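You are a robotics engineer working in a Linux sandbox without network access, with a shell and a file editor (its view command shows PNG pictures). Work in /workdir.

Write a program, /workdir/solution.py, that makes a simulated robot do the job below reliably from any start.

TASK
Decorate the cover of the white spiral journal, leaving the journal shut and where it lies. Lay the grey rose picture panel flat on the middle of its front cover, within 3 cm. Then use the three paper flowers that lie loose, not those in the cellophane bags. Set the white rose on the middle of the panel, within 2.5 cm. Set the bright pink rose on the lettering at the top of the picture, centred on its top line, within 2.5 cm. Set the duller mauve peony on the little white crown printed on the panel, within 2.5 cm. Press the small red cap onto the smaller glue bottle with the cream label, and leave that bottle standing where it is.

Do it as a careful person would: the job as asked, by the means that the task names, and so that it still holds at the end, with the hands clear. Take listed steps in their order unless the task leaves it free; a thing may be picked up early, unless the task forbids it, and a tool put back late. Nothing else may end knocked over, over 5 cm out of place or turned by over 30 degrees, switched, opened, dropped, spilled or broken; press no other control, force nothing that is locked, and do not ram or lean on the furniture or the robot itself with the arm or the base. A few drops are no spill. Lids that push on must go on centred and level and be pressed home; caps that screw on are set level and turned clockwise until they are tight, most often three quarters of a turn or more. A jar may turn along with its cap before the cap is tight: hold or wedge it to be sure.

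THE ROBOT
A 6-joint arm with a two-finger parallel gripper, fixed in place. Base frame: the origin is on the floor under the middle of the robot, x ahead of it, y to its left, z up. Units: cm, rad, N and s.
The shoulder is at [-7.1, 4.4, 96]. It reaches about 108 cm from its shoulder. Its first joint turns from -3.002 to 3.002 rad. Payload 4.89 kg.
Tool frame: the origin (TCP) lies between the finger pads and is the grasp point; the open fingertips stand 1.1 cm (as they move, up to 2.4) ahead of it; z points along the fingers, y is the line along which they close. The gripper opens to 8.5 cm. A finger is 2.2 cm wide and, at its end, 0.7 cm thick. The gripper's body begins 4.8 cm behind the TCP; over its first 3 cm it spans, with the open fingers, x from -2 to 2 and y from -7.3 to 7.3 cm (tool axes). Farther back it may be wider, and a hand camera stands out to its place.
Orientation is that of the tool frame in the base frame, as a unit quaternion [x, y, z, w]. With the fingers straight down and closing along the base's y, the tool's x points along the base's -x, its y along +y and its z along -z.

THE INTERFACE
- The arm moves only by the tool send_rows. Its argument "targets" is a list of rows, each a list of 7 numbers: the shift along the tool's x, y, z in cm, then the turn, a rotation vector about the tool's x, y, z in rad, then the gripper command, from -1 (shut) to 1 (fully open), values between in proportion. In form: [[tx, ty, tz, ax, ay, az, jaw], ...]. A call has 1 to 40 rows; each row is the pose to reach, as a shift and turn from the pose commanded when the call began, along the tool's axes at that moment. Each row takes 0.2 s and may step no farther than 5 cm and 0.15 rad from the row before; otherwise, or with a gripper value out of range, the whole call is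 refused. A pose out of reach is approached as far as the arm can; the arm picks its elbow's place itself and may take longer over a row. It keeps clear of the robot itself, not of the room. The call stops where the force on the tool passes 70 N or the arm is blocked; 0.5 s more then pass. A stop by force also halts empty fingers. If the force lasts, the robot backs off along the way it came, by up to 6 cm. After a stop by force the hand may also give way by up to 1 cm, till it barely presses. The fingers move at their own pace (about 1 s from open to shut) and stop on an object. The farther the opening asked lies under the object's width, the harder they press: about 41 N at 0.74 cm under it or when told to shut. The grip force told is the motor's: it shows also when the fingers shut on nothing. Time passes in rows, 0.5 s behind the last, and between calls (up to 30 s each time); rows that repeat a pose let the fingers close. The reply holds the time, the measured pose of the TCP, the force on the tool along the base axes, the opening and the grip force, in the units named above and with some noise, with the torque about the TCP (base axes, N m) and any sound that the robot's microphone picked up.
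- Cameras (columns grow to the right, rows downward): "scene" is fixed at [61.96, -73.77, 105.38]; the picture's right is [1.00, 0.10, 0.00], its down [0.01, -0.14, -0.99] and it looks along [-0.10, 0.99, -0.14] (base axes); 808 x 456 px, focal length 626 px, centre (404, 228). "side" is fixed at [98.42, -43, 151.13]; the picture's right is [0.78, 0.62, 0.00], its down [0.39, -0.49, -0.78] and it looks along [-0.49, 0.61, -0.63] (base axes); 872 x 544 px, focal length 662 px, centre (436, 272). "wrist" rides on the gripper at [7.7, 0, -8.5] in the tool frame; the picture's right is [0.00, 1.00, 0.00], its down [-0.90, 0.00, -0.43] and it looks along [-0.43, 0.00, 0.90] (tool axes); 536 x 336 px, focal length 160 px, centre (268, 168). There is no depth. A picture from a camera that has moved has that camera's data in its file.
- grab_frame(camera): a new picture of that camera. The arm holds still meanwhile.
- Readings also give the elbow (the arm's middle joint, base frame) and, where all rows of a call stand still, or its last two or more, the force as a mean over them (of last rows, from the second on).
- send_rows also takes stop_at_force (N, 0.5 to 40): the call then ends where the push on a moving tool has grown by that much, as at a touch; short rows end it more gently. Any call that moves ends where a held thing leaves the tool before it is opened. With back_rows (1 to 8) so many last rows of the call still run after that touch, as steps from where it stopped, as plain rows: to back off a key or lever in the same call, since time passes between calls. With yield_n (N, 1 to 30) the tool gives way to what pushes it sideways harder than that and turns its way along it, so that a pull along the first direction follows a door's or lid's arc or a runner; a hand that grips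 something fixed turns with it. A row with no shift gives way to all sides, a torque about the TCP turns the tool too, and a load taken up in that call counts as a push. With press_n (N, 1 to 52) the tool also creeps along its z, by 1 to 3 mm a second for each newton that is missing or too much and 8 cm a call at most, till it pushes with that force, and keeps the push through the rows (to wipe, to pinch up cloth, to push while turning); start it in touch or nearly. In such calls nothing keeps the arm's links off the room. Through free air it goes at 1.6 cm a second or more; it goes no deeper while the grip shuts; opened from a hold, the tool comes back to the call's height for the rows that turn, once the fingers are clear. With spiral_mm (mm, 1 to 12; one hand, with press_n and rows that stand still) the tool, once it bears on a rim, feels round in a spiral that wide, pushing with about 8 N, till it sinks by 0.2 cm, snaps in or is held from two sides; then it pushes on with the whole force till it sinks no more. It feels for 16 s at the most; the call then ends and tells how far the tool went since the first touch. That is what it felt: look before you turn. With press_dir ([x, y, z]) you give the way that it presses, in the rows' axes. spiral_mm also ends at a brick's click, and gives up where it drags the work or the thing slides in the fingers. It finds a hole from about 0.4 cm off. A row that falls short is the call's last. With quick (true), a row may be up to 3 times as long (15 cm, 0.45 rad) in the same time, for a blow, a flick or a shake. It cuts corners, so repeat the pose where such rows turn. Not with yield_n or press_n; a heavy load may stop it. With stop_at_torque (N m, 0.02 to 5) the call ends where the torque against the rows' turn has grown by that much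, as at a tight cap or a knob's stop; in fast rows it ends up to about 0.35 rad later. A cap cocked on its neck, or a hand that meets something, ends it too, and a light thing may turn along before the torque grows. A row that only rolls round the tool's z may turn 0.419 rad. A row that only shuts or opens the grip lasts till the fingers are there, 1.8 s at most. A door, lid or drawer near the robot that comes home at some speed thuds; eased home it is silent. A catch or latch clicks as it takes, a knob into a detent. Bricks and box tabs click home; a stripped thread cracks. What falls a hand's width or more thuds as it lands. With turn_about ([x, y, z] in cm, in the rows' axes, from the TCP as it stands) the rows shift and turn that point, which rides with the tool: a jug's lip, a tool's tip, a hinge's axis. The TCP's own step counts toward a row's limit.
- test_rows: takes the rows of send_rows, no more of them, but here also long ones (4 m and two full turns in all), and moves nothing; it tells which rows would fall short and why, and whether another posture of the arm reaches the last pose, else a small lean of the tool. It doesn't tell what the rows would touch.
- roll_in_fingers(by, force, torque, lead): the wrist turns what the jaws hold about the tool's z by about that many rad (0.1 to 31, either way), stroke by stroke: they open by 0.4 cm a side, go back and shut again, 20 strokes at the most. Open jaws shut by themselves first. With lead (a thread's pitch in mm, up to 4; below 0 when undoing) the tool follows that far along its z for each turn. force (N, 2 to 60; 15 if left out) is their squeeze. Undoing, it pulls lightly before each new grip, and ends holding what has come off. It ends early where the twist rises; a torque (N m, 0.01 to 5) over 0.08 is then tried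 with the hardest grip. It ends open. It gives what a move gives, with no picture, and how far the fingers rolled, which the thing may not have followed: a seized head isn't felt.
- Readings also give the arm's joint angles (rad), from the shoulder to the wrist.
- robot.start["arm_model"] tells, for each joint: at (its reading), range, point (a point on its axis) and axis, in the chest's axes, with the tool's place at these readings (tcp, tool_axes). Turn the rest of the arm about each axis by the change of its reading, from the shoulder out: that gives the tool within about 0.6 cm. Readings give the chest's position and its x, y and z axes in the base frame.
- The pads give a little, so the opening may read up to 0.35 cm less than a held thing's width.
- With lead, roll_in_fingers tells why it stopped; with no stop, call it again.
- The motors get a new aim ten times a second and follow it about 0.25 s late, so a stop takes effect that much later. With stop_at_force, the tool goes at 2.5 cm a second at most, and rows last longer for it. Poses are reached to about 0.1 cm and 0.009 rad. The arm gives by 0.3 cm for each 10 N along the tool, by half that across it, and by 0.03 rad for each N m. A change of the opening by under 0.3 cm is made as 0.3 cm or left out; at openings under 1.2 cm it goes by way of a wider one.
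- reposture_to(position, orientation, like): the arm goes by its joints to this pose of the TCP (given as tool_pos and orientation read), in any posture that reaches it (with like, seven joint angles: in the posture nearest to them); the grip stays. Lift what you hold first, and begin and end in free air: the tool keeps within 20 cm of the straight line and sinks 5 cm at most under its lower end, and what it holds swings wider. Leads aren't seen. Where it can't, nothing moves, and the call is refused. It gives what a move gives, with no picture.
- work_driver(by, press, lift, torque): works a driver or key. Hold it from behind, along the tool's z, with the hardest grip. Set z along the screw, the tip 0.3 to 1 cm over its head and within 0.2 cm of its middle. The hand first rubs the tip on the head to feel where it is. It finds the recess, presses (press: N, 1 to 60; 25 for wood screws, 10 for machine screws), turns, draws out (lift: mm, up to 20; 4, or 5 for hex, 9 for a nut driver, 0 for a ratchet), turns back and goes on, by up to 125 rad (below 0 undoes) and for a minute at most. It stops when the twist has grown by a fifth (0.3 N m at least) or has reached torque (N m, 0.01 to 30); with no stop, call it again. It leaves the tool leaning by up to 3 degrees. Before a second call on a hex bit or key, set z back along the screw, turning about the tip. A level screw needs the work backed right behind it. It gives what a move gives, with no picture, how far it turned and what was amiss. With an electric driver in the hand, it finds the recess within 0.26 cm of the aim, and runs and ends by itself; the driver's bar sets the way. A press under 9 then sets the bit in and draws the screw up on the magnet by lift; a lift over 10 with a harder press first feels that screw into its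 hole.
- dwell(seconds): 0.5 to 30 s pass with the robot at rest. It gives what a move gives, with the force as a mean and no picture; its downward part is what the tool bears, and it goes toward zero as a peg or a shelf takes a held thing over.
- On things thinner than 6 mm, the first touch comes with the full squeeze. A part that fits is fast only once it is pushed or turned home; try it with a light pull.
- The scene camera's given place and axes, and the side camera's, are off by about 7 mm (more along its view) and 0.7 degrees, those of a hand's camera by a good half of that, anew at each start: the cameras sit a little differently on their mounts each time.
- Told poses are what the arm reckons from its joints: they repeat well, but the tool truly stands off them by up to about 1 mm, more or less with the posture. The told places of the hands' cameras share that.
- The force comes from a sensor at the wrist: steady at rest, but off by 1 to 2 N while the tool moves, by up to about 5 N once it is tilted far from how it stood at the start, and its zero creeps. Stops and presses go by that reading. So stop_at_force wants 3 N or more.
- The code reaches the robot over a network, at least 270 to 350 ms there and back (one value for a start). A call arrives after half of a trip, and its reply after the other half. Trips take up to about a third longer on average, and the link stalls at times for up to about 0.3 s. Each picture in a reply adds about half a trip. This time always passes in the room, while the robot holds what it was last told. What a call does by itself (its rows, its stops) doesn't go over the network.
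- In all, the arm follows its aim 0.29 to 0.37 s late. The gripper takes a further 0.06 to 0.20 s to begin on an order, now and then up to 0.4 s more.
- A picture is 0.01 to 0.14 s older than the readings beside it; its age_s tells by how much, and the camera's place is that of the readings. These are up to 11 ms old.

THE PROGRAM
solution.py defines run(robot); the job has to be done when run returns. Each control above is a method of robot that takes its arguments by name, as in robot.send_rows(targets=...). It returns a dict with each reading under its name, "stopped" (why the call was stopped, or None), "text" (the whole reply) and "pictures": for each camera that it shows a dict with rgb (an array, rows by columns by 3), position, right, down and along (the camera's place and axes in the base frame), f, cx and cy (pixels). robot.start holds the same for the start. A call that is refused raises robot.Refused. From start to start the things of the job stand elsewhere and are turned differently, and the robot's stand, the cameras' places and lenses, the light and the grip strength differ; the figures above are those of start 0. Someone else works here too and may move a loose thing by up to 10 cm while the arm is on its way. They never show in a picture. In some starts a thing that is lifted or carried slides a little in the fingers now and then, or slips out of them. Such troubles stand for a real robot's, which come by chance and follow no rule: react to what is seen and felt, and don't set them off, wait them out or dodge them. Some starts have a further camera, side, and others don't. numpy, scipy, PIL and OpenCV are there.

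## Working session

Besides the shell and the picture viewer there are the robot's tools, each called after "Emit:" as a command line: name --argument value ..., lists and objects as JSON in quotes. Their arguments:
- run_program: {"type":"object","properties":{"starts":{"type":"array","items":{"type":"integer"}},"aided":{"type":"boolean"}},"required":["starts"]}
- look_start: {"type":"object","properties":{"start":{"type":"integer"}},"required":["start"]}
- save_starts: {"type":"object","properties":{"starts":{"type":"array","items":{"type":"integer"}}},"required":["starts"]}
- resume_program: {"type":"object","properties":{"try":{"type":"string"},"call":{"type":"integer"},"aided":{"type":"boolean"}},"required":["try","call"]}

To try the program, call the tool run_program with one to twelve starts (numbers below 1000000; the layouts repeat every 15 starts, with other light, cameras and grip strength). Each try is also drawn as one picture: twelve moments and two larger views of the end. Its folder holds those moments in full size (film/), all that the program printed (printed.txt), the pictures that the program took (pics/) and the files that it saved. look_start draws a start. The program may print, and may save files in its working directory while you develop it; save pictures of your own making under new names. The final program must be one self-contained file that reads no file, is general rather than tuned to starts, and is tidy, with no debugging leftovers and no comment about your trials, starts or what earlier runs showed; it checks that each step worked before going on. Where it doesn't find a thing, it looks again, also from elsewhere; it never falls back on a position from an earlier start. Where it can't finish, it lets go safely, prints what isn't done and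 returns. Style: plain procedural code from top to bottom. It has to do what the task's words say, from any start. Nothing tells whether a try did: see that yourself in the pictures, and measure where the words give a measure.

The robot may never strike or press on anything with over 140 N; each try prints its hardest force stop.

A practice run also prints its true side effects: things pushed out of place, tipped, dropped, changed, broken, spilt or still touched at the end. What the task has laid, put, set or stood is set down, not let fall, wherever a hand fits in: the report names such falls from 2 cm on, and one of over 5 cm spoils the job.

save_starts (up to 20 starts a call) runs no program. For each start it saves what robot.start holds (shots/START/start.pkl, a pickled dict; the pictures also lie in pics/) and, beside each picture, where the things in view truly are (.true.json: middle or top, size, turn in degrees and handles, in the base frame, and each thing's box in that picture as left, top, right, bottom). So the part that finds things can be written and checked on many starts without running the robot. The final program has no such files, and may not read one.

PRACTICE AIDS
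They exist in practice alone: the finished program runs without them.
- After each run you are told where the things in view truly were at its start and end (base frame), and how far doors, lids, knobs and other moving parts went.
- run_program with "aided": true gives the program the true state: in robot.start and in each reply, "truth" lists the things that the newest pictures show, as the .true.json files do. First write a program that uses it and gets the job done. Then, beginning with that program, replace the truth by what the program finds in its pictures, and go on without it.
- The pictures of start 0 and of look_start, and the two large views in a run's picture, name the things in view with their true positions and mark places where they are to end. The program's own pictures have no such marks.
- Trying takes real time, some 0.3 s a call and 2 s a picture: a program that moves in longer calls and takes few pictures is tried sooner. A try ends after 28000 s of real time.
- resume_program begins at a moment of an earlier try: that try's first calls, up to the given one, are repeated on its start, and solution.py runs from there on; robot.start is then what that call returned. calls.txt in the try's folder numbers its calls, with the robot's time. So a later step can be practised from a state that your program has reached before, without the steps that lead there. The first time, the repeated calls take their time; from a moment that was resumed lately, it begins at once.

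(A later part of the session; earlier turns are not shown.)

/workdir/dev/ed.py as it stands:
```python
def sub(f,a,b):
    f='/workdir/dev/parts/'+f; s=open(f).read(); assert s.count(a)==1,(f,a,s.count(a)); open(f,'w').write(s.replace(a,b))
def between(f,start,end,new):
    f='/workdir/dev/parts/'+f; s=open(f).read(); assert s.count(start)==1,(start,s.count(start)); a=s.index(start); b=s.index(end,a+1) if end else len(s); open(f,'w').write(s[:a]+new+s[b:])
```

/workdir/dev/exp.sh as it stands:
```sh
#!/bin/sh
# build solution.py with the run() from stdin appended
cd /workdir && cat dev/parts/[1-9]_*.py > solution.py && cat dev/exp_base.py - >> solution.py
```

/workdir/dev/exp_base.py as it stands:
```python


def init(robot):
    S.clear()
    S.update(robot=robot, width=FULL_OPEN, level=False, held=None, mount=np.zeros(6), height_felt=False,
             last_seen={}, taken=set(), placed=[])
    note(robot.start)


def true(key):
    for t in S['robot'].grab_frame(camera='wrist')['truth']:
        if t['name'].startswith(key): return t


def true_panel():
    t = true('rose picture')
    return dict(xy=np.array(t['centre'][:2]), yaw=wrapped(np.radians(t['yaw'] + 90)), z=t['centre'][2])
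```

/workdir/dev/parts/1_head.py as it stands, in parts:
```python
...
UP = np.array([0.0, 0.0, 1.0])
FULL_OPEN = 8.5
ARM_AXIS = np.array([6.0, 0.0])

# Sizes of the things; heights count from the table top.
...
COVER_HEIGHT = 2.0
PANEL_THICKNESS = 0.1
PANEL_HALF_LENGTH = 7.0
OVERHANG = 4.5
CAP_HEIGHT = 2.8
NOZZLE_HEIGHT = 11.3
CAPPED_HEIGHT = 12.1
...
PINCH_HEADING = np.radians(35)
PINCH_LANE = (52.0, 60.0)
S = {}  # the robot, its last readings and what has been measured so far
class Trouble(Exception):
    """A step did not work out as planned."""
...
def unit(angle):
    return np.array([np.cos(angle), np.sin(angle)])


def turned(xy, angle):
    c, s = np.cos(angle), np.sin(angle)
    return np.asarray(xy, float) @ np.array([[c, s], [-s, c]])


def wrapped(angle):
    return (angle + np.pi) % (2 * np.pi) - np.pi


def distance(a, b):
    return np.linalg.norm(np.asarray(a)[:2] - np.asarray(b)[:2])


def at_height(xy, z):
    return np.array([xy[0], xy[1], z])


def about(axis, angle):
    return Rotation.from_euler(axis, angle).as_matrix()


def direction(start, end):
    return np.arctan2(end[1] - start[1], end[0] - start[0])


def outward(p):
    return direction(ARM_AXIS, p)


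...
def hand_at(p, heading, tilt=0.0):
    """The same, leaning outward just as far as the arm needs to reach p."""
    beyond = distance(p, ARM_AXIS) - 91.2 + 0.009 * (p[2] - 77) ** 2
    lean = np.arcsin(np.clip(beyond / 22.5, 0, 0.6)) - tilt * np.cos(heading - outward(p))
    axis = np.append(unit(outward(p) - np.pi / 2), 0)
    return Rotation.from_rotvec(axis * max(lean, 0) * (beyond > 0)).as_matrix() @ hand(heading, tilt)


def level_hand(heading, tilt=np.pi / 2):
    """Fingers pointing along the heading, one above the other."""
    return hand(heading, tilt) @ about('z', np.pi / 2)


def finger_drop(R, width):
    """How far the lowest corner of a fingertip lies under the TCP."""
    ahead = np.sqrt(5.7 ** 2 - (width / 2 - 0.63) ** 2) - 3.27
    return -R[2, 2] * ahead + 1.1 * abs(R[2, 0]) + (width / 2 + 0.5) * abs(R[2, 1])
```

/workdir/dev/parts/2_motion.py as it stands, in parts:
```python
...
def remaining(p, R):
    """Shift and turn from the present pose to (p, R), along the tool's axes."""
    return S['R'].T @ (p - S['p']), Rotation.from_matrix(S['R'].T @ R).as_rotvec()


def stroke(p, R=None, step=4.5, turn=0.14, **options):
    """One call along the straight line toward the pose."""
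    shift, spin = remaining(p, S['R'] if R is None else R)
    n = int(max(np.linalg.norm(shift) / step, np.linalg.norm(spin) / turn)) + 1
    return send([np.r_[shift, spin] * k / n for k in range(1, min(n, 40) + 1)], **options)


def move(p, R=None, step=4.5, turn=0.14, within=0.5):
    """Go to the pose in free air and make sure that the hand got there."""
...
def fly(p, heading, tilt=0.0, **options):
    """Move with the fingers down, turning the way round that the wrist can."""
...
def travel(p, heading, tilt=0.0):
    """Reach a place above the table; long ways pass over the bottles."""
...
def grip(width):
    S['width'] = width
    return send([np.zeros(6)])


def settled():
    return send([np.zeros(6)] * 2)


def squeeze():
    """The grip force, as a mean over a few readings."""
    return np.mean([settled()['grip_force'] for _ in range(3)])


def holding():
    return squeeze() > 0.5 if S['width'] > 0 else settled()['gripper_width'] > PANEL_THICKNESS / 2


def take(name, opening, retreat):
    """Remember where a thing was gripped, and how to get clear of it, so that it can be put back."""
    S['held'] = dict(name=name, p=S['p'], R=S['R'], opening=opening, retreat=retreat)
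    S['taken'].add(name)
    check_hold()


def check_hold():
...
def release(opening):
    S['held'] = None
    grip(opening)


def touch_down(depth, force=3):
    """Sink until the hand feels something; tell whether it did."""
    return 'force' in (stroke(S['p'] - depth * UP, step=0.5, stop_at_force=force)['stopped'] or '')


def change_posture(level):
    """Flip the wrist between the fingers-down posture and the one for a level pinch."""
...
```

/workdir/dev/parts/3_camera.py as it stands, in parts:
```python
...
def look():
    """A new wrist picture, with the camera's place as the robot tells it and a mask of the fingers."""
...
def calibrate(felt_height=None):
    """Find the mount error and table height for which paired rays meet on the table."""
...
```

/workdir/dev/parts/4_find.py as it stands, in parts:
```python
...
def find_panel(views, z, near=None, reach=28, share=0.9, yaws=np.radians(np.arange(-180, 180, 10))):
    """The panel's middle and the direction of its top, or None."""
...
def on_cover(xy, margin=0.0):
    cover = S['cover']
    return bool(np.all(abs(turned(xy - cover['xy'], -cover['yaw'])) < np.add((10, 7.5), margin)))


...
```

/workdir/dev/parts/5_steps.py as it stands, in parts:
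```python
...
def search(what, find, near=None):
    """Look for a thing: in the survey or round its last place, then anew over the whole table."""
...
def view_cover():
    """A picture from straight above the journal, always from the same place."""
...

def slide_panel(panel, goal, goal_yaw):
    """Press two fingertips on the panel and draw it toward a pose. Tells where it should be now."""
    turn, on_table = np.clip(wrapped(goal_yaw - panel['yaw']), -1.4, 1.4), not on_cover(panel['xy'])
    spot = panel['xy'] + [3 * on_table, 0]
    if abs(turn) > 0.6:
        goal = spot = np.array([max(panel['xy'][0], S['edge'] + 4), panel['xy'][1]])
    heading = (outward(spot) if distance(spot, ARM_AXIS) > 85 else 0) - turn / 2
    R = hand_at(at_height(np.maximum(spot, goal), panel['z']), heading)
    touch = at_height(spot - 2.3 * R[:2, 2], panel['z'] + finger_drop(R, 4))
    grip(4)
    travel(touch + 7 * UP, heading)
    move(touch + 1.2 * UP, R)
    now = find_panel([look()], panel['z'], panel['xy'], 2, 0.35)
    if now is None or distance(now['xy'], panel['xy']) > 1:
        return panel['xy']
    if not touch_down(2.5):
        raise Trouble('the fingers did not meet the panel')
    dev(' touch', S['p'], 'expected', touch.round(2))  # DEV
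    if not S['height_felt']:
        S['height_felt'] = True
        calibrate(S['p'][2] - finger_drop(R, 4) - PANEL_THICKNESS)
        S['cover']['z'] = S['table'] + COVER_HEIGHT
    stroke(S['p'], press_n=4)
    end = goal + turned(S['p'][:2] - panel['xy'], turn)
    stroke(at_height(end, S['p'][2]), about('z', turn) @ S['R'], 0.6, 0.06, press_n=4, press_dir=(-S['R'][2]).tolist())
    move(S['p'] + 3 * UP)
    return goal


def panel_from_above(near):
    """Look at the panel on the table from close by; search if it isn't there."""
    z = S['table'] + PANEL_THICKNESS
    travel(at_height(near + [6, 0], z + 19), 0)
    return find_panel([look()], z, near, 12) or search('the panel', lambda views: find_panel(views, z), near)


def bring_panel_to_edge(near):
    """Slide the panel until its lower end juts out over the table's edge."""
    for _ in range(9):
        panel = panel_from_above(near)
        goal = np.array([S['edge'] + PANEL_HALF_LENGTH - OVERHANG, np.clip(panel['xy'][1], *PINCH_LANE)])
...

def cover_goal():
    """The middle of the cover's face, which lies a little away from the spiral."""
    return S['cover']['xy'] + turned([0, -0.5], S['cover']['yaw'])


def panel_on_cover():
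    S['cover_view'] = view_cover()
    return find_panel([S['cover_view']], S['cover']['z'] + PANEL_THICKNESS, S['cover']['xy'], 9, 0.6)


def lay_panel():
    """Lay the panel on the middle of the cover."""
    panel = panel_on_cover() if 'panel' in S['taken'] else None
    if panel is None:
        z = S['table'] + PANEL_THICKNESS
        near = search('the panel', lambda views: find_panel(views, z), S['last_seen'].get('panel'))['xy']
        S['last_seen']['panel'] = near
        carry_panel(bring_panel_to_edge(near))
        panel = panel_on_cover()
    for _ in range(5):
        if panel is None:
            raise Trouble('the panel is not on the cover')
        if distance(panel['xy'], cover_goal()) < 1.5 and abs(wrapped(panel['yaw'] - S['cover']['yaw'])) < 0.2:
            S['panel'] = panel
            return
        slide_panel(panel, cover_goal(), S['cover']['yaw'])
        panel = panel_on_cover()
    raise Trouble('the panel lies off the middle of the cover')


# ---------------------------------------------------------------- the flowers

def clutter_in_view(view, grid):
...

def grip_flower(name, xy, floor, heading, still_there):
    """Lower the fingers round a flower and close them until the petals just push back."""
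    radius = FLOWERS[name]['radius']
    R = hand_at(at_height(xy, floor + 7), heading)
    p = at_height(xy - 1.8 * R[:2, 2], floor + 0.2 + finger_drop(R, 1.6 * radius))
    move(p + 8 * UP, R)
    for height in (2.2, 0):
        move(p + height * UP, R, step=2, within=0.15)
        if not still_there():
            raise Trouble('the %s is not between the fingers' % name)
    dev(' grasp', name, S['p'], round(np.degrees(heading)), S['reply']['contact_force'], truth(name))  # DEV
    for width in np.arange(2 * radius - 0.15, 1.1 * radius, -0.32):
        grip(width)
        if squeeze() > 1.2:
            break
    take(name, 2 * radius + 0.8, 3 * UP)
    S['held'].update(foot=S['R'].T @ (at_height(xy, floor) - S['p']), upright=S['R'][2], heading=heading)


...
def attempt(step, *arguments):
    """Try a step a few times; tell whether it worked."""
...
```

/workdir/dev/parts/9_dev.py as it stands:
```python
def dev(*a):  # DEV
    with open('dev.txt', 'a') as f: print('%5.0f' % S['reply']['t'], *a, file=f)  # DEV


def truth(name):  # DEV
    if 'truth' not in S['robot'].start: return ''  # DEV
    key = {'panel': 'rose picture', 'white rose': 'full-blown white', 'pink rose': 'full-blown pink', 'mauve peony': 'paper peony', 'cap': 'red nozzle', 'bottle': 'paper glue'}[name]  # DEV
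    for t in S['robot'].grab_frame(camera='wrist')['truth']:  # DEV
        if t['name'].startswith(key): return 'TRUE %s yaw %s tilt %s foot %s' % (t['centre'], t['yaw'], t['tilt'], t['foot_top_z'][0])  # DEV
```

```bash
cd /workdir/dev; python3 - <<'E'
from ed import *
between('5_steps.py','def slide_panel(','def cover_goal(','''def slide_panel(panel, goal, goal_yaw):
    """Press two fingertips on the panel and draw it toward a pose; it turns only while it slides.

    Tells where the panel should be now.
    """
    length = min(distance(panel['xy'], goal), LONGEST_SLIDE)
    goal = panel['xy'] + length * unit(direction(panel['xy'], goal))
    turn = np.clip(wrapped(goal_yaw - panel['yaw']) / 0.7, -0.07 * length, 0.07 * length)
    near_edge = goal[0] < S['edge'] + 4 and abs(panel['yaw']) < 0.4
    spot = panel['xy'] + 3 * near_edge * unit(panel['yaw'])
    heading = (outward(spot) if distance(spot, ARM_AXIS) > 85 else 0) - turn / 2
    R = hand_at(at_height(np.maximum(spot, goal), panel['z']), heading)
    touch = at_height(spot - 2.3 * R[:2, 2], panel['z'] + finger_drop(R, 4))
    grip(4)
    travel(touch + 7 * UP, heading)
    move(touch + 2.4 * UP, R)
    if not touch_down(3.7):
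        raise Trouble('the fingers did not meet the panel')
    dev(' touch', S['p'], 'expected', touch.round(2), truth('panel'))  # DEV
    top = S['p'][2] - finger_drop(R, 4)
    now = find_panel([look()], top, panel['xy'], 2, 0.35, panel['yaw'] + np.array([-0.15, 0, 0.15]))
    if now is None or distance(now['xy'], panel['xy']) > 1.5:
        move(S['p'] + 3 * UP)
        return panel['xy']
    if not S['height_felt']:
        S['height_felt'] = True
        calibrate(top - PANEL_THICKNESS)
        S['cover']['z'] = S['table'] + COVER_HEIGHT
    stroke(S['p'], press_n=4)
    end = goal + turned(S['p'][:2] - panel['xy'], turn)
    stroke(at_height(end, S['p'][2]), about('z', turn) @ S['R'], 0.6, 0.06, press_n=4, press_dir=(-S['R'][2]).tolist())
    dev(' slid', goal.round(1), round(turn, 2), S['p'], S['reply']['contact_force'], S['reply']['stopped'], truth('panel'))  # DEV
    move(S['p'] + 3 * UP)
    return goal


def panel_from_above(near):
    """Look at the panel on the table from close by; search if it isn't there."""
    z = S['table'] + PANEL_THICKNESS
    travel(at_height(near + [6, 0], z + 19), 0)
    return find_panel([look()], z, near, 12) or search('the panel', lambda views: find_panel(views, z), near)


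def clear_lane():
    """The y of a lane from the table's front to the journal that passes left of the bottle."""
    return max(S['cover']['xy'][1] + 6, -np.inf if S['bottle'] is None else S['bottle'][1] + 12)


def bring_panel_to_edge(near):
    """Slide the panel until its lower end juts out over the table's edge."""
    for _ in range(14):
        panel = panel_from_above(near)
        x, y = S['last_seen']['panel'] = panel['xy']
        goal = np.array([S['edge'] + PANEL_HALF_LENGTH - OVERHANG, np.clip(y, *PINCH_LANE)])
        if abs(goal[0] - x) < 0.6 and abs(goal[1] - y) < 1.5 and abs(panel['yaw']) < 0.2:
            return panel
        if x > S['edge'] + 23:
            goal = np.array([S['edge'] + 18, max(y, clear_lane())])
        elif abs(panel['yaw']) > 0.17 + 0.02 * min(distance(panel['xy'], goal), LONGEST_SLIDE):
            goal = np.array([S['edge'] + 11, PINCH_LANE[0] + (2 if y < PINCH_LANE[0] - 5 else -12)])
        near = slide_panel(panel, goal, 0)
    raise Trouble("the panel would not come to the table's edge")


def carry_panel(panel):
    """Pinch the jutting end, carry the panel to the cover and let it slide off the lower finger."""
    cover, R, slope = S['cover'], level_hand(PINCH_HEADING), np.radians(25)
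    middle, axis = at_height(panel['xy'], S['table'] + 0.15), at_height(unit(panel['yaw']), 0)
    pinch = middle + axis * (S['edge'] - 1.3 - middle[0]) / axis[0] - 2.4 * R[:, 2]
    retreat = -7 * R[:, 2]
    grip(3)
    change_posture(level=True)
    move(pinch + retreat + 20 * UP, R)
    move(pinch + retreat, R)
    move(pinch, R, step=2, within=0.15)
    grip(0)
    take('panel', 3, retreat)
    move(pinch + UP, R, step=1)
    goal, lane, high = cover_goal() + 0.7 * unit(cover['yaw']), clear_lane(), cover['z'] + 5.5
    route = [(middle + [3, 0, 0], S['table'] + 6, panel['yaw'], 2),
             ((S['edge'] + 22, lane), S['table'] + 6.5, -0.5, 3),
             ((goal[0] - 22, lane), high, -0.5, 3),
             (goal - [8, 0], high, cover['yaw'], 3),
             (goal, high, cover['yaw'], 3),
             (goal, cover['z'] + 0.2 + PANEL_HALF_LENGTH * np.sin(slope), cover['yaw'], 1)]
    for xy, z, yaw, step in route:
        tilt = about('z', yaw) @ about('y', slope) @ about('z', -panel['yaw'])
        move(at_height(xy, z) - tilt @ (middle - pinch), tilt @ R, step, 0.08, 0.3)
        check_hold()
    for opening in range(1, 8):
        release(opening)
    touch_down(3)
    move(S['p'] + 0.3 * UP)
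    move(S['p'] - 6 * at_height(unit(cover['yaw']), 0), step=0.5)
    change_posture(level=False)


''')
between('5_steps.py','def panel_on_cover(','# ---------------------------------------------------------------- the flowers','''def panel_on_cover():
    """The panel if it lies on the cover, else None."""
    S['cover_view'] = view_cover()
    panel = find_panel([S['cover_view']], S['cover']['z'] + PANEL_THICKNESS, S['cover']['xy'], 9, 0.6)
    return panel if panel and on_cover(panel['xy']) else None


def lay_panel():
    """Lay the panel on the middle of the cover."""
    panel = panel_on_cover() if 'panel' in S['taken'] else None
    if panel is None:
        z = S['table'] + PANEL_THICKNESS
        near = search('the panel', lambda views: find_panel(views, z), S['last_seen'].get('panel'))['xy']
        carry_panel(bring_panel_to_edge(near))
        panel = panel_on_cover()
    for _ in range(5):
        if panel is None:
            raise Trouble('the panel is not on the cover')
        if distance(panel['xy'], cover_goal()) < 1.5:
            S['panel'] = panel
            return
        slide_panel(panel, cover_goal(), S['cover']['yaw'])
        panel = panel_on_cover()
    raise Trouble('the panel lies off the middle of the cover')


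''')
sub('1_head.py',"OVERHANG = 4.5\n","OVERHANG = 4.5\nLONGEST_SLIDE = 16.0\n")
sub('5_steps.py','''def grip_flower(name''','''def close_gently(width):
    """Close the fingers step by step until the petals just push back, and ease off if they push hard."""
    for _ in range(10):
        grip(width)
        force = squeeze()
        dev('   close %.2f %.1f' % (width, force), S['reply']['gripper_width'])  # DEV
        if 0.8 < force < 2.5 or width < 1.9:
            return
        if force > 0.8:
            grip(width + 0.7)
        width += 0.15 if force > 0.8 else -GRIP_STEP


def grip_flower(name''')
sub('5_steps.py','''    for width in np.arange(2 * radius - 0.15, 1.1 * radius, -0.32):
        grip(width)
        if squeeze() > 1.2:
            break
''','''    close_gently(2 * radius - 0.15)
''')
sub('5_steps.py',"floor + 0.2 + finger_drop(R, 1.6 * radius)","floor + 0.35 + finger_drop(R, 1.6 * radius)")
sub('1_head.py',"FULL_OPEN = 8.5\n","FULL_OPEN = 8.5\nGRIP_STEP = 0.32\n")
sub('2_motion.py','''    return squeeze() > 0.5 if S['width'] > 0 else settled()['gripper_width'] > PANEL_THICKNESS / 2
''','''    """Whether something is between the fingers; a soft hold that has gone slack is tightened once."""
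    if S['width'] == 0:
        return settled()['gripper_width'] > PANEL_THICKNESS / 2
    if squeeze() > 0.5:
        return True
    grip(S['width'] - GRIP_STEP)
    return squeeze() > 0.5
''')
E
sh exp.sh <<'E'
def run(robot):
    init(robot); S['table']=75.0
    fly(np.array([45,50,100.]),0); grip(0)
    change_posture(True)
    R=level_hand(PINCH_HEADING); slope=np.radians(25)
    move(np.array([28,52,84.]),about('y',slope)@R)
    for edge,cy,lane in ((23,17,23),(23,27,33),(28,17,23),(28,27,33),(23,22,36)):
      for pyaw in (-0.2,0,0.2):
        middle=np.array([edge+2.5,52,75.15]); axis=at_height(unit(pyaw),0)
        pinch=middle+axis*(edge-1.3-middle[0])/axis[0]-2.4*R[:,2]
        goal=np.array([edge+68.7,cy-0.5])
        route=[(middle[0]+3,middle[1],81,pyaw),(edge+22,lane,81.5,-0.5),(goal[0]-22,lane,82.5,-0.5),(goal[0]-8,goal[1],82.5,0),(*goal,82.5,0),(*goal,80.1,0)]
        rows=[]
        for a,b in zip(route,route[1:]):
            for k in range(1,6):
                x,y,z,yaw=np.array(a)+(np.array(b)-a)*k/5
                tilt=about('z',yaw)@about('y',slope)@about('z',-pyaw)
                sh,sp=remaining(np.array([x,y,z])-tilt@(middle-pinch),tilt@R); rows.append([*map(float,sh),*map(float,sp),-1])
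        r=robot.test_rows(targets=rows)
        print(edge,cy,pyaw,r['text'][:200].replace('\n',' '))
E
```

```text
(no output)
```

Emit:
run_program --starts '[17]' --aided true

```text
start 17: the program ran to its end; ended at 17 s after 20 calls; force stops 0; side effects: none; picture: runs/028_start17/film.png
truly, at the start (base frame, cm): rose picture panel middle [28.0, 51.2, 75.1], turned -90.0 degrees; front of the white journal top [91.0, 21.2, 77.0], turned -90.0 degrees; full-blown white paper rose middle [77.9, 37.5, 76.0], turned -90.0 degrees; full-blown pink paper rose middle [78.7, 40.8, 76.0], turned -90.0 degrees; back of the picture panel, along its top edge top [33.4, 51.2, 75.0], turned 90.0 degrees; paper peony middle [54.1, 40.5, 76.0], turned -90.0 degrees; lower right corner of the picture panel top [24.4, 48.4, 75.1], turned -90.0 degrees; paper glue bottle middle [30.9, -14.9, 80.6], turned -172.0 degrees; card sheet middle [65.9, 21.1, 75.2], its own corners [[51.6, 31.8, 75.2], [52.2, 9.8, 75.2], [80.2, 10.5, 75.2], [79.6, 32.5, 75.2]], 100% lying open; craft mat middle [74.2, 15.9, 75.1], turned -90.0 degrees; red nozzle cap middle [44.0, -5.0, 76.4], turned -90.0 degrees; lace border strip middle [75.2, 13.0, 75.3], its own corners [[77.9, 18.4, 75.3], [69.4, 11.7, 75.3], [72.5, 7.7, 75.3], [81.0, 14.4, 75.3]], 100% lying open; black card offcut middle [56.5, 57.0, 75.0], its own corners [[54.5, 62.1, 75.0], [56.7, 51.5, 75.0], [58.5, 51.9, 75.0], [56.3, 62.5, 75.0]], 100% lying open; white card offcut middle [52.5, 58.0, 75.0], its own corners [[52.2, 63.0, 75.0], [51.5, 53.1, 75.0], [52.8, 53.0, 75.0], [53.5, 62.9, 75.0]], 100% lying open; ivory paper rosebud middle [65.6, -2.6, 75.7], turned -12.0 degrees; large cream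 paper rose middle [75.9, 44.5, 76.1], turned -32.0 degrees
truly, at the end (base frame, cm): rose picture panel middle [28.0, 51.2, 75.1], turned -90.0 degrees; front of the white journal top [91.0, 21.2, 77.0], turned -90.0 degrees; full-blown white paper rose middle [77.9, 37.5, 76.0], turned -90.0 degrees; full-blown pink paper rose middle [78.7, 40.8, 76.0], turned -90.0 degrees; back of the picture panel, along its top edge top [33.4, 51.2, 75.0], turned 90.0 degrees; paper peony middle [54.1, 40.5, 76.0], turned -90.0 degrees; lower right corner of the picture panel top [24.4, 48.4, 75.1], turned -90.0 degrees; paper glue bottle middle [30.9, -14.9, 80.6], turned -172.0 degrees; white card offcut middle [52.5, 58.0, 75.0], its own corners [[52.2, 63.0, 75.0], [51.5, 53.1, 75.0], [52.8, 53.0, 75.0], [53.5, 62.9, 75.0]], 100% lying open; black card offcut middle [56.5, 57.0, 75.0], its own corners [[54.5, 62.1, 75.0], [56.7, 51.5, 75.0], [58.5, 51.9, 75.0], [56.3, 62.5, 75.0]], 100% lying open; brown journal cover middle [63.0, 75.0, 76.7], turned to -0.0 degrees (shut 0.0, open 180.0); first chipboard page of the brown journal middle [63.0, 75.2, 76.5], turned to -0.0 degrees (shut 0.0, open 180.0); second chipboard page of the brown journal middle [63.0, 75.2, 76.2], turned to -0.0 degrees (shut 0.0, open 180.0); third chipboard page of the brown journal middle [63.0, 75.2, 76.0], turned to -0.0 degrees (shut 0.0, open 180.0); fourth chipboard page of the brown journal middle [63.0, 75.2, 75.8], turned to -0.0 degrees (shut 0.0, open 180.0); fifth chipboard page of the brown journal middle [63.0, 75.2, 75.6], turned to -0.0 degrees (shut 0.0, open 180.0)
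truly, parts that move: brown journal cover turns from 0 (shut) to 180 (open) degrees: -0 at the start, -0 to -0 on the way, -0 at the end; first chipboard page of the brown journal turns from 0 (shut) to 180 (open) degrees: -0 at the start, -0 to -0 on the way, -0 at the end; second chipboard page of the brown journal turns from 0 (shut) to 180 (open) degrees: -0 at the start, -0 to -0 on the way, -0 at the end; third chipboard page of the brown journal turns from 0 (shut) to 180 (open) degrees: -0 at the start, -0 to -0 on the way, -0 at the end; fourth chipboard page of the brown journal turns from 0 (shut) to 180 (open) degrees: -0 at the start, -0 to -0 on the way, -0 at the end; fifth chipboard page of the brown journal turns from 0 (shut) to 180 (open) degrees: -0 at the start, -0 to -0 on the way, -0 at the end
23 17 -0.2 every row is in reach
23 17 0 every row is in reach
23 17 0.2 every row is in reach
23 27 -0.2 every row is in reach
23 27 0 every row is in reach
23 27 0.2 every row is in reach
28 17 -0.2 every row is in reach
28 17 0 every row is in reach
28 17 0.2 every row is in reach
28 27 -0.2 every row is in reach
28 27 0 every row is in reach
28 27 0.2 every row is in reach
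23 22 -0.2 every row is in reach
23 22 0 every row is in reach
23 22 0.2 every row is in reach
```

```bash
cd /workdir/dev; cat > exp_slip.py <<'E'
def run(robot):
    init(robot)
    real_move = move
    attempt(study_table)
    bx = S['bottle']
    table = {(52.8, 13.9): 20, (36.9, 24.2): 35, (41.9, 9.1): 48, (44.9, 9.2): 54, (33.7, 17.9): 57, (47.9, 2.6): 62}
    at = S['edge'] + table[min(table, key=lambda k: distance(k, bx))] - 6
    state = dict(done=False)

    def slipping(p, R=None, step=4.5, turn=0.14, within=0.5):
        if not state['done'] and S['held'] and p[0] > at:
            state['done'] = True
            k = (at - S['p'][0]) / (p[0] - S['p'][0])
            Rk = S['R'] @ Rotation.from_rotvec(k * remaining(p, R)[1]).as_matrix()
            real_move(S['p'] + k * (p - S['p']), Rk, step, turn, within)
            grip(2.5); settled(); grip(0)
            check_hold()
        real_move(p, R, step, turn, within)
    globals()['move'] = slipping
    print(attempt(lay_panel))
    attempt(withdraw)
E
sh exp.sh < exp_slip.py
```

```text
(no output)
```

Emit:
run_program --starts '[19,12,23,13,18,20]' --aided true

```text
start 19: the program ran to its end; ended at 290 s after 169 calls; force stops 0; side effects: none; picture: runs/029_start19/film.png
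truly, at the start (base frame, cm): rose picture panel middle [44.6, 53.1, 75.1], turned -90.0 degrees; front of the white journal top [96.0, 21.2, 77.0], turned -90.0 degrees; full-blown white paper rose middle [82.9, 37.5, 76.0], turned -90.0 degrees; full-blown pink paper rose middle [83.7, 40.8, 76.0], turned -90.0 degrees; back of the picture panel, along its top edge top [50.0, 53.1, 75.0], turned 90.0 degrees; paper peony middle [72.9, 37.6, 76.0], turned -90.0 degrees; lower right corner of the picture panel top [41.0, 50.3, 75.1], turned -90.0 degrees; paper glue bottle middle [52.8, 13.9, 80.6], turned 124.0 degrees; white card offcut middle [57.5, 58.0, 75.0], its own corners [[57.2, 63.0, 75.0], [56.5, 53.0, 75.0], [57.9, 53.0, 75.0], [58.6, 62.9, 75.0]], 100% lying open
truly, at the end (base frame, cm): rose picture panel middle [96.5, 21.5, 77.1], turned -91.0 degrees; front of the white journal top [96.0, 21.2, 77.0], turned -90.0 degrees; full-blown white paper rose middle [82.9, 37.5, 76.0], turned -90.0 degrees; full-blown pink paper rose middle [83.7, 40.8, 76.0], turned -90.0 degrees; back of the picture panel, along its top edge top [101.9, 21.4, 77.0], turned 89.0 degrees; paper peony middle [72.9, 37.6, 76.0], turned -90.0 degrees; lower right corner of the picture panel top [92.9, 18.8, 77.2], turned -91.0 degrees; paper glue bottle middle [52.8, 13.9, 80.6], turned 124.0 degrees; white journal cover middle [96.0, 22.0, 76.9], turned to -0.0 degrees (shut 0.0, open 180.0); first chipboard page of the white journal middle [96.0, 22.2, 76.7], turned to -0.0 degrees (shut 0.0, open 180.0); second chipboard page of the white journal middle [96.0, 22.2, 76.5], turned to -0.0 degrees (shut 0.0, open 180.0); third chipboard page of the white journal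 middle [96.0, 22.2, 76.3], turned to -0.0 degrees (shut 0.0, open 180.0); fourth chipboard page of the white journal middle [96.0, 22.2, 76.2], turned to -0.0 degrees (shut 0.0, open 180.0); fifth chipboard page of the white journal middle [96.0, 22.2, 76.0], turned to -0.0 degrees (shut 0.0, open 180.0); sixth chipboard page of the white journal middle [96.0, 22.2, 75.8], turned to -0.0 degrees (shut 0.0, open 180.0); seventh chipboard page of the white journal middle [96.0, 22.2, 75.7], turned to -0.0 degrees (shut 0.0, open 180.0)
truly, parts that move: white journal cover turns from 0 (shut) to 180 (open) degrees: -0 at the start, -0 to -0 on the way, -0 at the end; first chipboard page of the white journal turns from 0 (shut) to 180 (open) degrees: -0 at the start, -0 to -0 on the way, -0 at the end; second chipboard page of the white journal turns from 0 (shut) to 180 (open) degrees: -0 at the start, -0 to -0 on the way, -0 at the end; third chipboard page of the white journal turns from 0 (shut) to 180 (open) degrees: -0 at the start, -0 to -0 on the way, -0 at the end; fourth chipboard page of the white journal turns from 0 (shut) to 180 (open) degrees: -0 at the start, -0 to -0 on the way, -0 at the end; fifth chipboard page of the white journal turns from 0 (shut) to 180 (open) degrees: -0 at the start, -0 to -0 on the way, -0 at the end; sixth chipboard page of the white journal turns from 0 (shut) to 180 (open) degrees: -0 at the start, -0 to -0 on the way, -0 at the end; seventh chipboard page of the white journal turns from 0 (shut) to 180 (open) degrees: -0 at the start, -0 to -0 on the way, -0 at the end
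Trouble: the panel is not in the fingers
True

start 12: the program ran to its end; ended at 233 s after 135 calls; force stops 0; side effects: none; picture: runs/029_start12/film.png
truly, at the start (base frame, cm): rose picture panel middle [41.7, 53.0, 75.1], turned -90.0 degrees; front of the white journal top [91.0, 21.2, 77.0], turned -90.0 degrees; full-blown white paper rose middle [77.9, 37.5, 76.0], turned -90.0 degrees; full-blown pink paper rose middle [78.7, 40.8, 76.0], turned -90.0 degrees; back of the picture panel, along its top edge top [47.1, 53.0, 75.0], turned 90.0 degrees; paper peony middle [69.9, 38.3, 76.0], turned -90.0 degrees; lower right corner of the picture panel top [38.1, 50.2, 75.1], turned -90.0 degrees; paper glue bottle middle [36.9, 24.2, 80.6], turned -21.0 degrees; ivory paper rosebud middle [65.6, -2.6, 75.7], turned -12.0 degrees; red nozzle cap middle [44.0, -5.0, 76.4], turned -90.0 degrees; small pale pink paper rose middle [67.8, -2.2, 75.9], turned -120.0 degrees; small pale pink paper rose middle [66.6, -5.1, 75.9], turned 89.0 degrees; small pale pink paper rose middle [69.6, -1.2, 76.4], turned 119.0 degrees; pale pink paper rosebud middle [68.9, -4.2, 75.8], turned 155.0 degrees; small ivory paper rose middle [71.3, -0.4, 75.8], turned 30.0 degrees; medium pale pink paper rose middle [71.0, -3.4, 76.0], turned -117.0 degrees
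truly, at the end (base frame, cm): rose picture panel middle [91.5, 21.4, 77.1], turned -90.0 degrees; front of the white journal top [91.0, 21.2, 77.0], turned -90.0 degrees; full-blown white paper rose middle [77.9, 37.5, 76.0], turned -90.0 degrees; full-blown pink paper rose middle [78.7, 40.8, 76.0], turned -90.0 degrees; back of the picture panel, along its top edge top [96.9, 21.4, 77.0], turned 90.0 degrees; paper peony middle [69.9, 38.3, 76.0], turned -90.0 degrees; lower right corner of the picture panel top [87.9, 18.6, 77.2], turned -90.0 degrees; paper glue bottle middle [36.9, 24.2, 80.6], turned -21.0 degrees; white journal cover middle [91.0, 22.0, 76.9], turned to -0.0 degrees (shut 0.0, open 180.0); second chipboard page of the white journal middle [91.0, 22.3, 76.5], turned to -0.0 degrees (shut 0.0, open 180.0); third chipboard page of the white journal middle [91.0, 22.2, 76.3], turned to -0.0 degrees (shut 0.0, open 180.0); fourth chipboard page of the white journal middle [91.0, 22.2, 76.2], turned to -0.0 degrees (shut 0.0, open 180.0); fifth chipboard page of the white journal middle [91.0, 22.3, 76.0], turned to -0.0 degrees (shut 0.0, open 180.0); sixth chipboard page of the white journal middle [91.0, 22.2, 75.8], turned to -0.0 degrees (shut 0.0, open 180.0); seventh chipboard page of the white journal middle [91.0, 22.2, 75.7], turned to -0.0 degrees (shut 0.0, open 180.0); eighth chipboard page of the white journal middle [91.0, 22.3, 75.5], turned to -0.0 degrees (shut 0.0, open 180.0)
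truly, parts that move: white journal cover turns from 0 (shut) to 180 (open) degrees: -0 at the start, -0 to -0 on the way, -0 at the end; second chipboard page of the white journal turns from 0 (shut) to 180 (open) degrees: -0 at the start, -0 to -0 on the way, -0 at the end; third chipboard page of the white journal turns from 0 (shut) to 180 (open) degrees: -0 at the start, -0 to -0 on the way, -0 at the end; fourth chipboard page of the white journal turns from 0 (shut) to 180 (open) degrees: -0 at the start, -0 to -0 on the way, -0 at the end; fifth chipboard page of the white journal turns from 0 (shut) to 180 (open) degrees: -0 at the start, -0 to -0 on the way, -0 at the end; sixth chipboard page of the white journal turns from 0 (shut) to 180 (open) degrees: -0 at the start, -0 to -0 on the way, -0 at the end; seventh chipboard page of the white journal turns from 0 (shut) to 180 (open) degrees: -0 at the start, -0 to -0 on the way, -0 at the end; eighth chipboard page of the white journal turns from 0 (shut) to 180 (open) degrees: -0 at the start, -0 to -0 on the way, -0 at the end
True

start 23: the program ran to its end; ended at 205 s after 121 calls; force stops 0; side effects: none; picture: runs/029_start23/film.png
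truly, at the start (base frame, cm): rose picture panel middle [38.4, 49.5, 75.1], turned -90.0 degrees; front of the white journal top [96.0, 16.2, 77.0], turned -90.0 degrees; full-blown white paper rose middle [82.9, 32.5, 76.0], turned -90.0 degrees; full-blown pink paper rose middle [83.7, 35.8, 76.0], turned -90.0 degrees; back of the picture panel, along its top edge top [43.8, 49.5, 75.0], turned 90.0 degrees; paper peony middle [66.9, 35.1, 76.0], turned -90.0 degrees; lower right corner of the picture panel top [34.8, 46.7, 75.1], turned -90.0 degrees; paper glue bottle middle [41.9, 9.1, 80.6], turned 149.0 degrees; red nozzle cap middle [49.0, -10.0, 76.4], turned -90.0 degrees; card sheet middle [70.9, 16.1, 75.2], its own corners [[56.7, 26.8, 75.2], [57.2, 4.8, 75.2], [85.2, 5.4, 75.2], [84.6, 27.4, 75.2]], 100% lying open; ivory paper rosebud middle [70.6, -7.6, 75.7], turned -12.0 degrees; small pale pink paper rose middle [72.8, -7.2, 75.9], turned -120.0 degrees; small pale pink paper rose middle [74.6, -6.2, 76.4], turned 119.0 degrees; small pale pink paper rose middle [71.6, -10.1, 75.9], turned 89.0 degrees; small ivory paper rose middle [76.3, -5.4, 75.8], turned 30.0 degrees; craft mat middle [79.2, 10.9, 75.1], turned -90.0 degrees
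truly, at the end (base frame, cm): rose picture panel middle [96.3, 16.5, 77.1], turned -91.0 degrees; front of the white journal top [96.0, 16.2, 77.0], turned -90.0 degrees; full-blown white paper rose middle [82.9, 32.5, 76.0], turned -90.0 degrees; full-blown pink paper rose middle [83.7, 35.8, 76.0], turned -90.0 degrees; back of the picture panel, along its top edge top [101.6, 16.4, 77.0], turned 89.0 degrees; paper peony middle [66.9, 35.1, 76.0], turned -90.0 degrees; lower right corner of the picture panel top [92.6, 13.7, 77.2], turned -91.0 degrees; paper glue bottle middle [41.9, 9.1, 80.6], turned 149.0 degrees; white journal cover middle [96.0, 17.0, 76.9], turned to -0.0 degrees (shut 0.0, open 180.0); first chipboard page of the white journal middle [96.0, 17.2, 76.7], turned to -0.0 degrees (shut 0.0, open 180.0); second chipboard page of the white journal middle [96.0, 17.2, 76.5], turned to -0.0 degrees (shut 0.0, open 180.0); third chipboard page of the white journal middle [96.0, 17.2, 76.3], turned to -0.0 degrees (shut 0.0, open 180.0); fourth chipboard page of the white journal middle [96.0, 17.2, 76.2], turned to -0.0 degrees (shut 0.0, open 180.0); fifth chipboard page of the white journal middle [96.0, 17.2, 76.0], turned to -0.0 degrees (shut 0.0, open 180.0); sixth chipboard page of the white journal middle [96.0, 17.2, 75.8], turned to -0.0 degrees (shut 0.0, open 180.0); seventh chipboard page of the white journal middle [96.0, 17.2, 75.7], turned to -0.0 degrees (shut 0.0, open 180.0)
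truly, parts that move: brown journal cover turns from 0 (shut) to 180 (open) degrees: -0 at the start, -0 to -0 on the way, -0 at the end; first chipboard page of the brown journal turns from 0 (shut) to 180 (open) degrees: -0 at the start, -0 to -0 on the way, -0 at the end; white journal cover turns from 0 (shut) to 180 (open) degrees: -0 at the start, -0 to -0 on the way, -0 at the end; first chipboard page of the white journal turns from 0 (shut) to 180 (open) degrees: -0 at the start, -0 to -0 on the way, -0 at the end; second chipboard page of the white journal turns from 0 (shut) to 180 (open) degrees: -0 at the start, -0 to -0 on the way, -0 at the end; third chipboard page of the white journal turns from 0 (shut) to 180 (open) degrees: -0 at the start, -0 to -0 on the way, -0 at the end; fourth chipboard page of the white journal turns from 0 (shut) to 180 (open) degrees: -0 at the start, -0 to -0 on the way, -0 at the end; fifth chipboard page of the white journal turns from 0 (shut) to 180 (open) degrees: -0 at the start, -0 to -0 on the way, -0 at the end
True

start 13: the program ran to its end; ended at 190 s after 103 calls; force stops 0; side effects: none; picture: runs/029_start13/film.png
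truly, at the start (base frame, cm): rose picture panel middle [37.3, 51.5, 75.1], turned -90.0 degrees; front of the white journal top [91.0, 21.2, 77.0], turned -90.0 degrees; full-blown white paper rose middle [79.8, 35.4, 76.0], turned 67.0 degrees; full-blown pink paper rose middle [78.7, 40.8, 76.0], turned -90.0 degrees; back of the picture panel, along its top edge top [42.7, 51.5, 75.0], turned 90.0 degrees; paper peony middle [59.9, 37.0, 76.0], turned -90.0 degrees; lower right corner of the picture panel top [33.7, 48.7, 75.1], turned -90.0 degrees; paper glue bottle middle [44.9, 9.2, 80.6], turned 44.0 degrees; ivory paper rosebud middle [65.6, -2.6, 75.7], turned -12.0 degrees; small pale pink paper rose middle [69.6, -1.2, 76.4], turned 119.0 degrees; small pale pink paper rose middle [67.8, -2.2, 75.9], turned -120.0 degrees; small pale pink paper rose middle [66.6, -5.1, 75.9], turned 89.0 degrees; small ivory paper rose middle [71.3, -0.4, 75.8], turned 30.0 degrees; pale pink paper rosebud middle [68.9, -4.2, 75.8], turned 155.0 degrees; medium pale pink paper rose middle [71.0, -3.4, 76.0], turned -117.0 degrees; red nozzle cap middle [44.0, -5.0, 76.4], turned -90.0 degrees
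truly, at the end (base frame, cm): rose picture panel middle [91.4, 21.5, 77.1], turned -90.0 degrees; front of the white journal top [91.0, 21.2, 77.0], turned -90.0 degrees; full-blown white paper rose middle [79.8, 35.4, 76.0], turned 67.0 degrees; full-blown pink paper rose middle [78.7, 40.8, 76.0], turned -90.0 degrees; back of the picture panel, along its top edge top [96.7, 21.5, 77.0], turned 90.0 degrees; paper peony middle [59.9, 37.0, 76.0], turned -90.0 degrees; lower right corner of the picture panel top [87.7, 18.7, 77.2], turned -90.0 degrees; paper glue bottle middle [44.9, 9.2, 80.6], turned 44.0 degrees; white journal cover middle [91.0, 22.0, 76.9], turned to -0.0 degrees (shut 0.0, open 180.0); first chipboard page of the white journal middle [91.0, 22.2, 76.7], turned to -0.0 degrees (shut 0.0, open 180.0); second chipboard page of the white journal middle [91.0, 22.2, 76.5], turned to -0.0 degrees (shut 0.0, open 180.0); third chipboard page of the white journal middle [91.0, 22.2, 76.3], turned to -0.0 degrees (shut 0.0, open 180.0); fourth chipboard page of the white journal middle [91.0, 22.2, 76.2], turned to -0.0 degrees (shut 0.0, open 180.0); fifth chipboard page of the white journal middle [91.0, 22.2, 76.0], turned to -0.0 degrees (shut 0.0, open 180.0); sixth chipboard page of the white journal middle [91.0, 22.2, 75.8], turned to -0.0 degrees (shut 0.0, open 180.0); seventh chipboard page of the white journal middle [91.0, 22.2, 75.7], turned to -0.0 degrees (shut 0.0, open 180.0)
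truly, parts that move: white journal cover turns from 0 (shut) to 180 (open) degrees: -0 at the start, -0 to -0 on the way, -0 at the end; first chipboard page of the white journal turns from 0 (shut) to 180 (open) degrees: -0 at the start, -0 to -0 on the way, -0 at the end; second chipboard page of the white journal turns from 0 (shut) to 180 (open) degrees: -0 at the start, -0 to -0 on the way, -0 at the end; third chipboard page of the white journal turns from 0 (shut) to 180 (open) degrees: -0 at the start, -0 to -0 on the way, -0 at the end; fourth chipboard page of the white journal turns from 0 (shut) to 180 (open) degrees: -0 at the start, -0 to -0 on the way, -0 at the end; fifth chipboard page of the white journal turns from 0 (shut) to 180 (open) degrees: -0 at the start, -0 to -0 on the way, -0 at the end; sixth chipboard page of the white journal turns from 0 (shut) to 180 (open) degrees: -0 at the start, -0 to -0 on the way, -0 at the end; seventh chipboard page of the white journal turns from 0 (shut) to 180 (open) degrees: -0 at the start, -0 to -0 on the way, -0 at the end
True

start 18: the program ran to its end; ended at 184 s after 103 calls; force stops 0; side effects: none; picture: runs/029_start18/film.png
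truly, at the start (base frame, cm): rose picture panel middle [44.3, 57.8, 75.1], turned -90.0 degrees; front of the white journal top [96.0, 26.2, 77.0], turned -90.0 degrees; full-blown white paper rose middle [82.9, 42.5, 76.0], turned -90.0 degrees; full-blown pink paper rose middle [83.7, 45.8, 76.0], turned -90.0 degrees; back of the picture panel, along its top edge top [49.7, 57.8, 75.0], turned 90.0 degrees; paper peony middle [68.7, 44.0, 76.0], turned -90.0 degrees; lower right corner of the picture panel top [40.7, 55.0, 75.1], turned -90.0 degrees; paper glue bottle middle [33.7, 17.9, 80.6], turned -131.0 degrees; card sheet middle [70.9, 26.1, 75.2], its own corners [[56.7, 36.8, 75.2], [57.2, 14.8, 75.2], [85.2, 15.4, 75.2], [84.6, 37.4, 75.2]], 100% lying open; white card offcut middle [57.5, 63.0, 75.0], its own corners [[57.2, 68.0, 75.0], [56.5, 58.0, 75.0], [57.9, 58.0, 75.0], [58.6, 67.9, 75.0]], 100% lying open; black card offcut middle [61.5, 62.0, 75.0], its own corners [[59.5, 67.1, 75.0], [61.8, 56.5, 75.0], [63.5, 56.9, 75.0], [61.3, 67.5, 75.0]], 100% lying open
truly, at the end (base frame, cm): rose picture panel middle [96.4, 26.4, 77.1], turned -90.0 degrees; front of the white journal top [96.0, 26.2, 77.0], turned -90.0 degrees; full-blown white paper rose middle [82.9, 42.5, 76.0], turned -90.0 degrees; full-blown pink paper rose middle [83.7, 45.8, 76.0], turned -90.0 degrees; back of the picture panel, along its top edge top [101.8, 26.3, 77.0], turned 90.0 degrees; paper peony middle [68.7, 44.0, 76.0], turned -90.0 degrees; lower right corner of the picture panel top [92.8, 23.6, 77.2], turned -90.0 degrees; paper glue bottle middle [33.7, 17.9, 80.6], turned -131.0 degrees; white journal cover middle [96.0, 27.0, 76.9], turned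 to -0.0 degrees (shut 0.0, open 180.0); first chipboard page of the white journal middle [96.0, 27.2, 76.7], turned to -0.0 degrees (shut 0.0, open 180.0); second chipboard page of the white journal middle [96.0, 27.2, 76.5], turned to -0.0 degrees (shut 0.0, open 180.0); third chipboard page of the white journal middle [96.0, 27.2, 76.3], turned to -0.0 degrees (shut 0.0, open 180.0); fourth chipboard page of the white journal middle [96.0, 27.2, 76.2], turned to -0.0 degrees (shut 0.0, open 180.0); fifth chipboard page of the white journal middle [96.0, 27.2, 76.0], turned to -0.0 degrees (shut 0.0, open 180.0); sixth chipboard page of the white journal middle [96.0, 27.2, 75.8], turned to -0.0 degrees (shut 0.0, open 180.0); seventh chipboard page of the white journal middle [96.0, 27.2, 75.7], turned to -0.0 degrees (shut 0.0, open 180.0)
truly, parts that move: white journal cover turns from 0 (shut) to 180 (open) degrees: -0 at the start, -0 to -0 on the way, -0 at the end; first chipboard page of the white journal turns from 0 (shut) to 180 (open) degrees: -0 at the start, -0 to -0 on the way, -0 at the end; second chipboard page of the white journal turns from 0 (shut) to 180 (open) degrees: -0 at the start, -0 to -0 on the way, -0 at the end; third chipboard page of the white journal turns from 0 (shut) to 180 (open) degrees: -0 at the start, -0 to -0 on the way, -0 at the end; fourth chipboard page of the white journal turns from 0 (shut) to 180 (open) degrees: -0 at the start, -0 to -0 on the way, -0 at the end; fifth chipboard page of the white journal turns from 0 (shut) to 180 (open) degrees: -0 at the start, -0 to -0 on the way, -0 at the end; sixth chipboard page of the white journal turns from 0 (shut) to 180 (open) degrees: -0 at the start, -0 to -0 on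 the way, -0 at the end; seventh chipboard page of the white journal turns from 0 (shut) to 180 (open) degrees: -0 at the start, -0 to -0 on the way, -0 at the end
True

start 20: the program ran to its end; ended at 179 s after 104 calls; force stops 0; side effects: none; picture: runs/029_start20/film.png
truly, at the start (base frame, cm): rose picture panel middle [37.9, 53.4, 75.1], turned -90.0 degrees; front of the white journal top [91.0, 21.2, 77.0], turned -90.0 degrees; full-blown white paper rose middle [77.9, 37.5, 76.0], turned -90.0 degrees; full-blown pink paper rose middle [78.7, 40.8, 76.0], turned -90.0 degrees; back of the picture panel, along its top edge top [43.3, 53.4, 75.0], turned 90.0 degrees; paper peony middle [62.3, 39.9, 76.0], turned -90.0 degrees; lower right corner of the picture panel top [34.3, 50.6, 75.1], turned -90.0 degrees; paper glue bottle middle [47.9, 2.6, 80.6], turned 63.0 degrees; white card offcut middle [52.5, 58.0, 75.0], its own corners [[52.2, 63.0, 75.0], [51.5, 53.1, 75.0], [52.9, 53.0, 75.0], [53.6, 62.9, 75.0]], 100% lying open; black card offcut middle [56.5, 57.0, 75.0], its own corners [[54.5, 62.1, 75.0], [56.8, 51.5, 75.0], [58.5, 51.9, 75.0], [56.3, 62.5, 75.0]], 100% lying open
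truly, at the end (base frame, cm): rose picture panel middle [91.7, 21.3, 77.1], turned -90.0 degrees; front of the white journal top [91.0, 21.2, 77.0], turned -90.0 degrees; full-blown white paper rose middle [77.9, 37.5, 76.0], turned -90.0 degrees; full-blown pink paper rose middle [78.7, 40.8, 76.0], turned -90.0 degrees; back of the picture panel, along its top edge top [97.1, 21.3, 77.0], turned 90.0 degrees; paper peony middle [62.3, 39.9, 76.0], turned -90.0 degrees; lower right corner of the picture panel top [88.1, 18.6, 77.2], turned -90.0 degrees; paper glue bottle middle [47.9, 2.6, 80.6], turned 63.0 degrees; white journal cover middle [91.0, 22.0, 76.9], turned to -0.0 degrees (shut 0.0, open 180.0); first chipboard page of the white journal middle [91.0, 22.2, 76.7], turned to -0.0 degrees (shut 0.0, open 180.0); second chipboard page of the white journal middle [91.0, 22.2, 76.5], turned to -0.0 degrees (shut 0.0, open 180.0); third chipboard page of the white journal middle [91.0, 22.2, 76.3], turned to -0.0 degrees (shut 0.0, open 180.0); fourth chipboard page of the white journal middle [91.0, 22.2, 76.2], turned to -0.0 degrees (shut 0.0, open 180.0); fifth chipboard page of the white journal middle [91.0, 22.2, 76.0], turned to -0.0 degrees (shut 0.0, open 180.0); sixth chipboard page of the white journal middle [91.0, 22.2, 75.8], turned to -0.0 degrees (shut 0.0, open 180.0); seventh chipboard page of the white journal middle [91.0, 22.2, 75.7], turned to -0.0 degrees (shut 0.0, open 180.0)
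truly, parts that move: white journal cover turns from 0 (shut) to 180 (open) degrees: -0 at the start, -0 to -0 on the way, -0 at the end; first chipboard page of the white journal turns from 0 (shut) to 180 (open) degrees: -0 at the start, -0 to -0 on the way, -0 at the end; second chipboard page of the white journal turns from 0 (shut) to 180 (open) degrees: -0 at the start, -0 to -0 on the way, -0 at the end; third chipboard page of the white journal turns from 0 (shut) to 180 (open) degrees: -0 at the start, -0 to -0 on the way, -0 at the end; fourth chipboard page of the white journal turns from 0 (shut) to 180 (open) degrees: -0 at the start, -0 to -0 on the way, -0 at the end; fifth chipboard page of the white journal turns from 0 (shut) to 180 (open) degrees: -0 at the start, -0 to -0 on the way, -0 at the end; sixth chipboard page of the white journal turns from 0 (shut) to 180 (open) degrees: -0 at the start, -0 to -0 on the way, -0 at the end; seventh chipboard page of the white journal turns from 0 (shut) to 180 (open) degrees: -0 at the start, -0 to -0 on the way, -0 at the end
True
```

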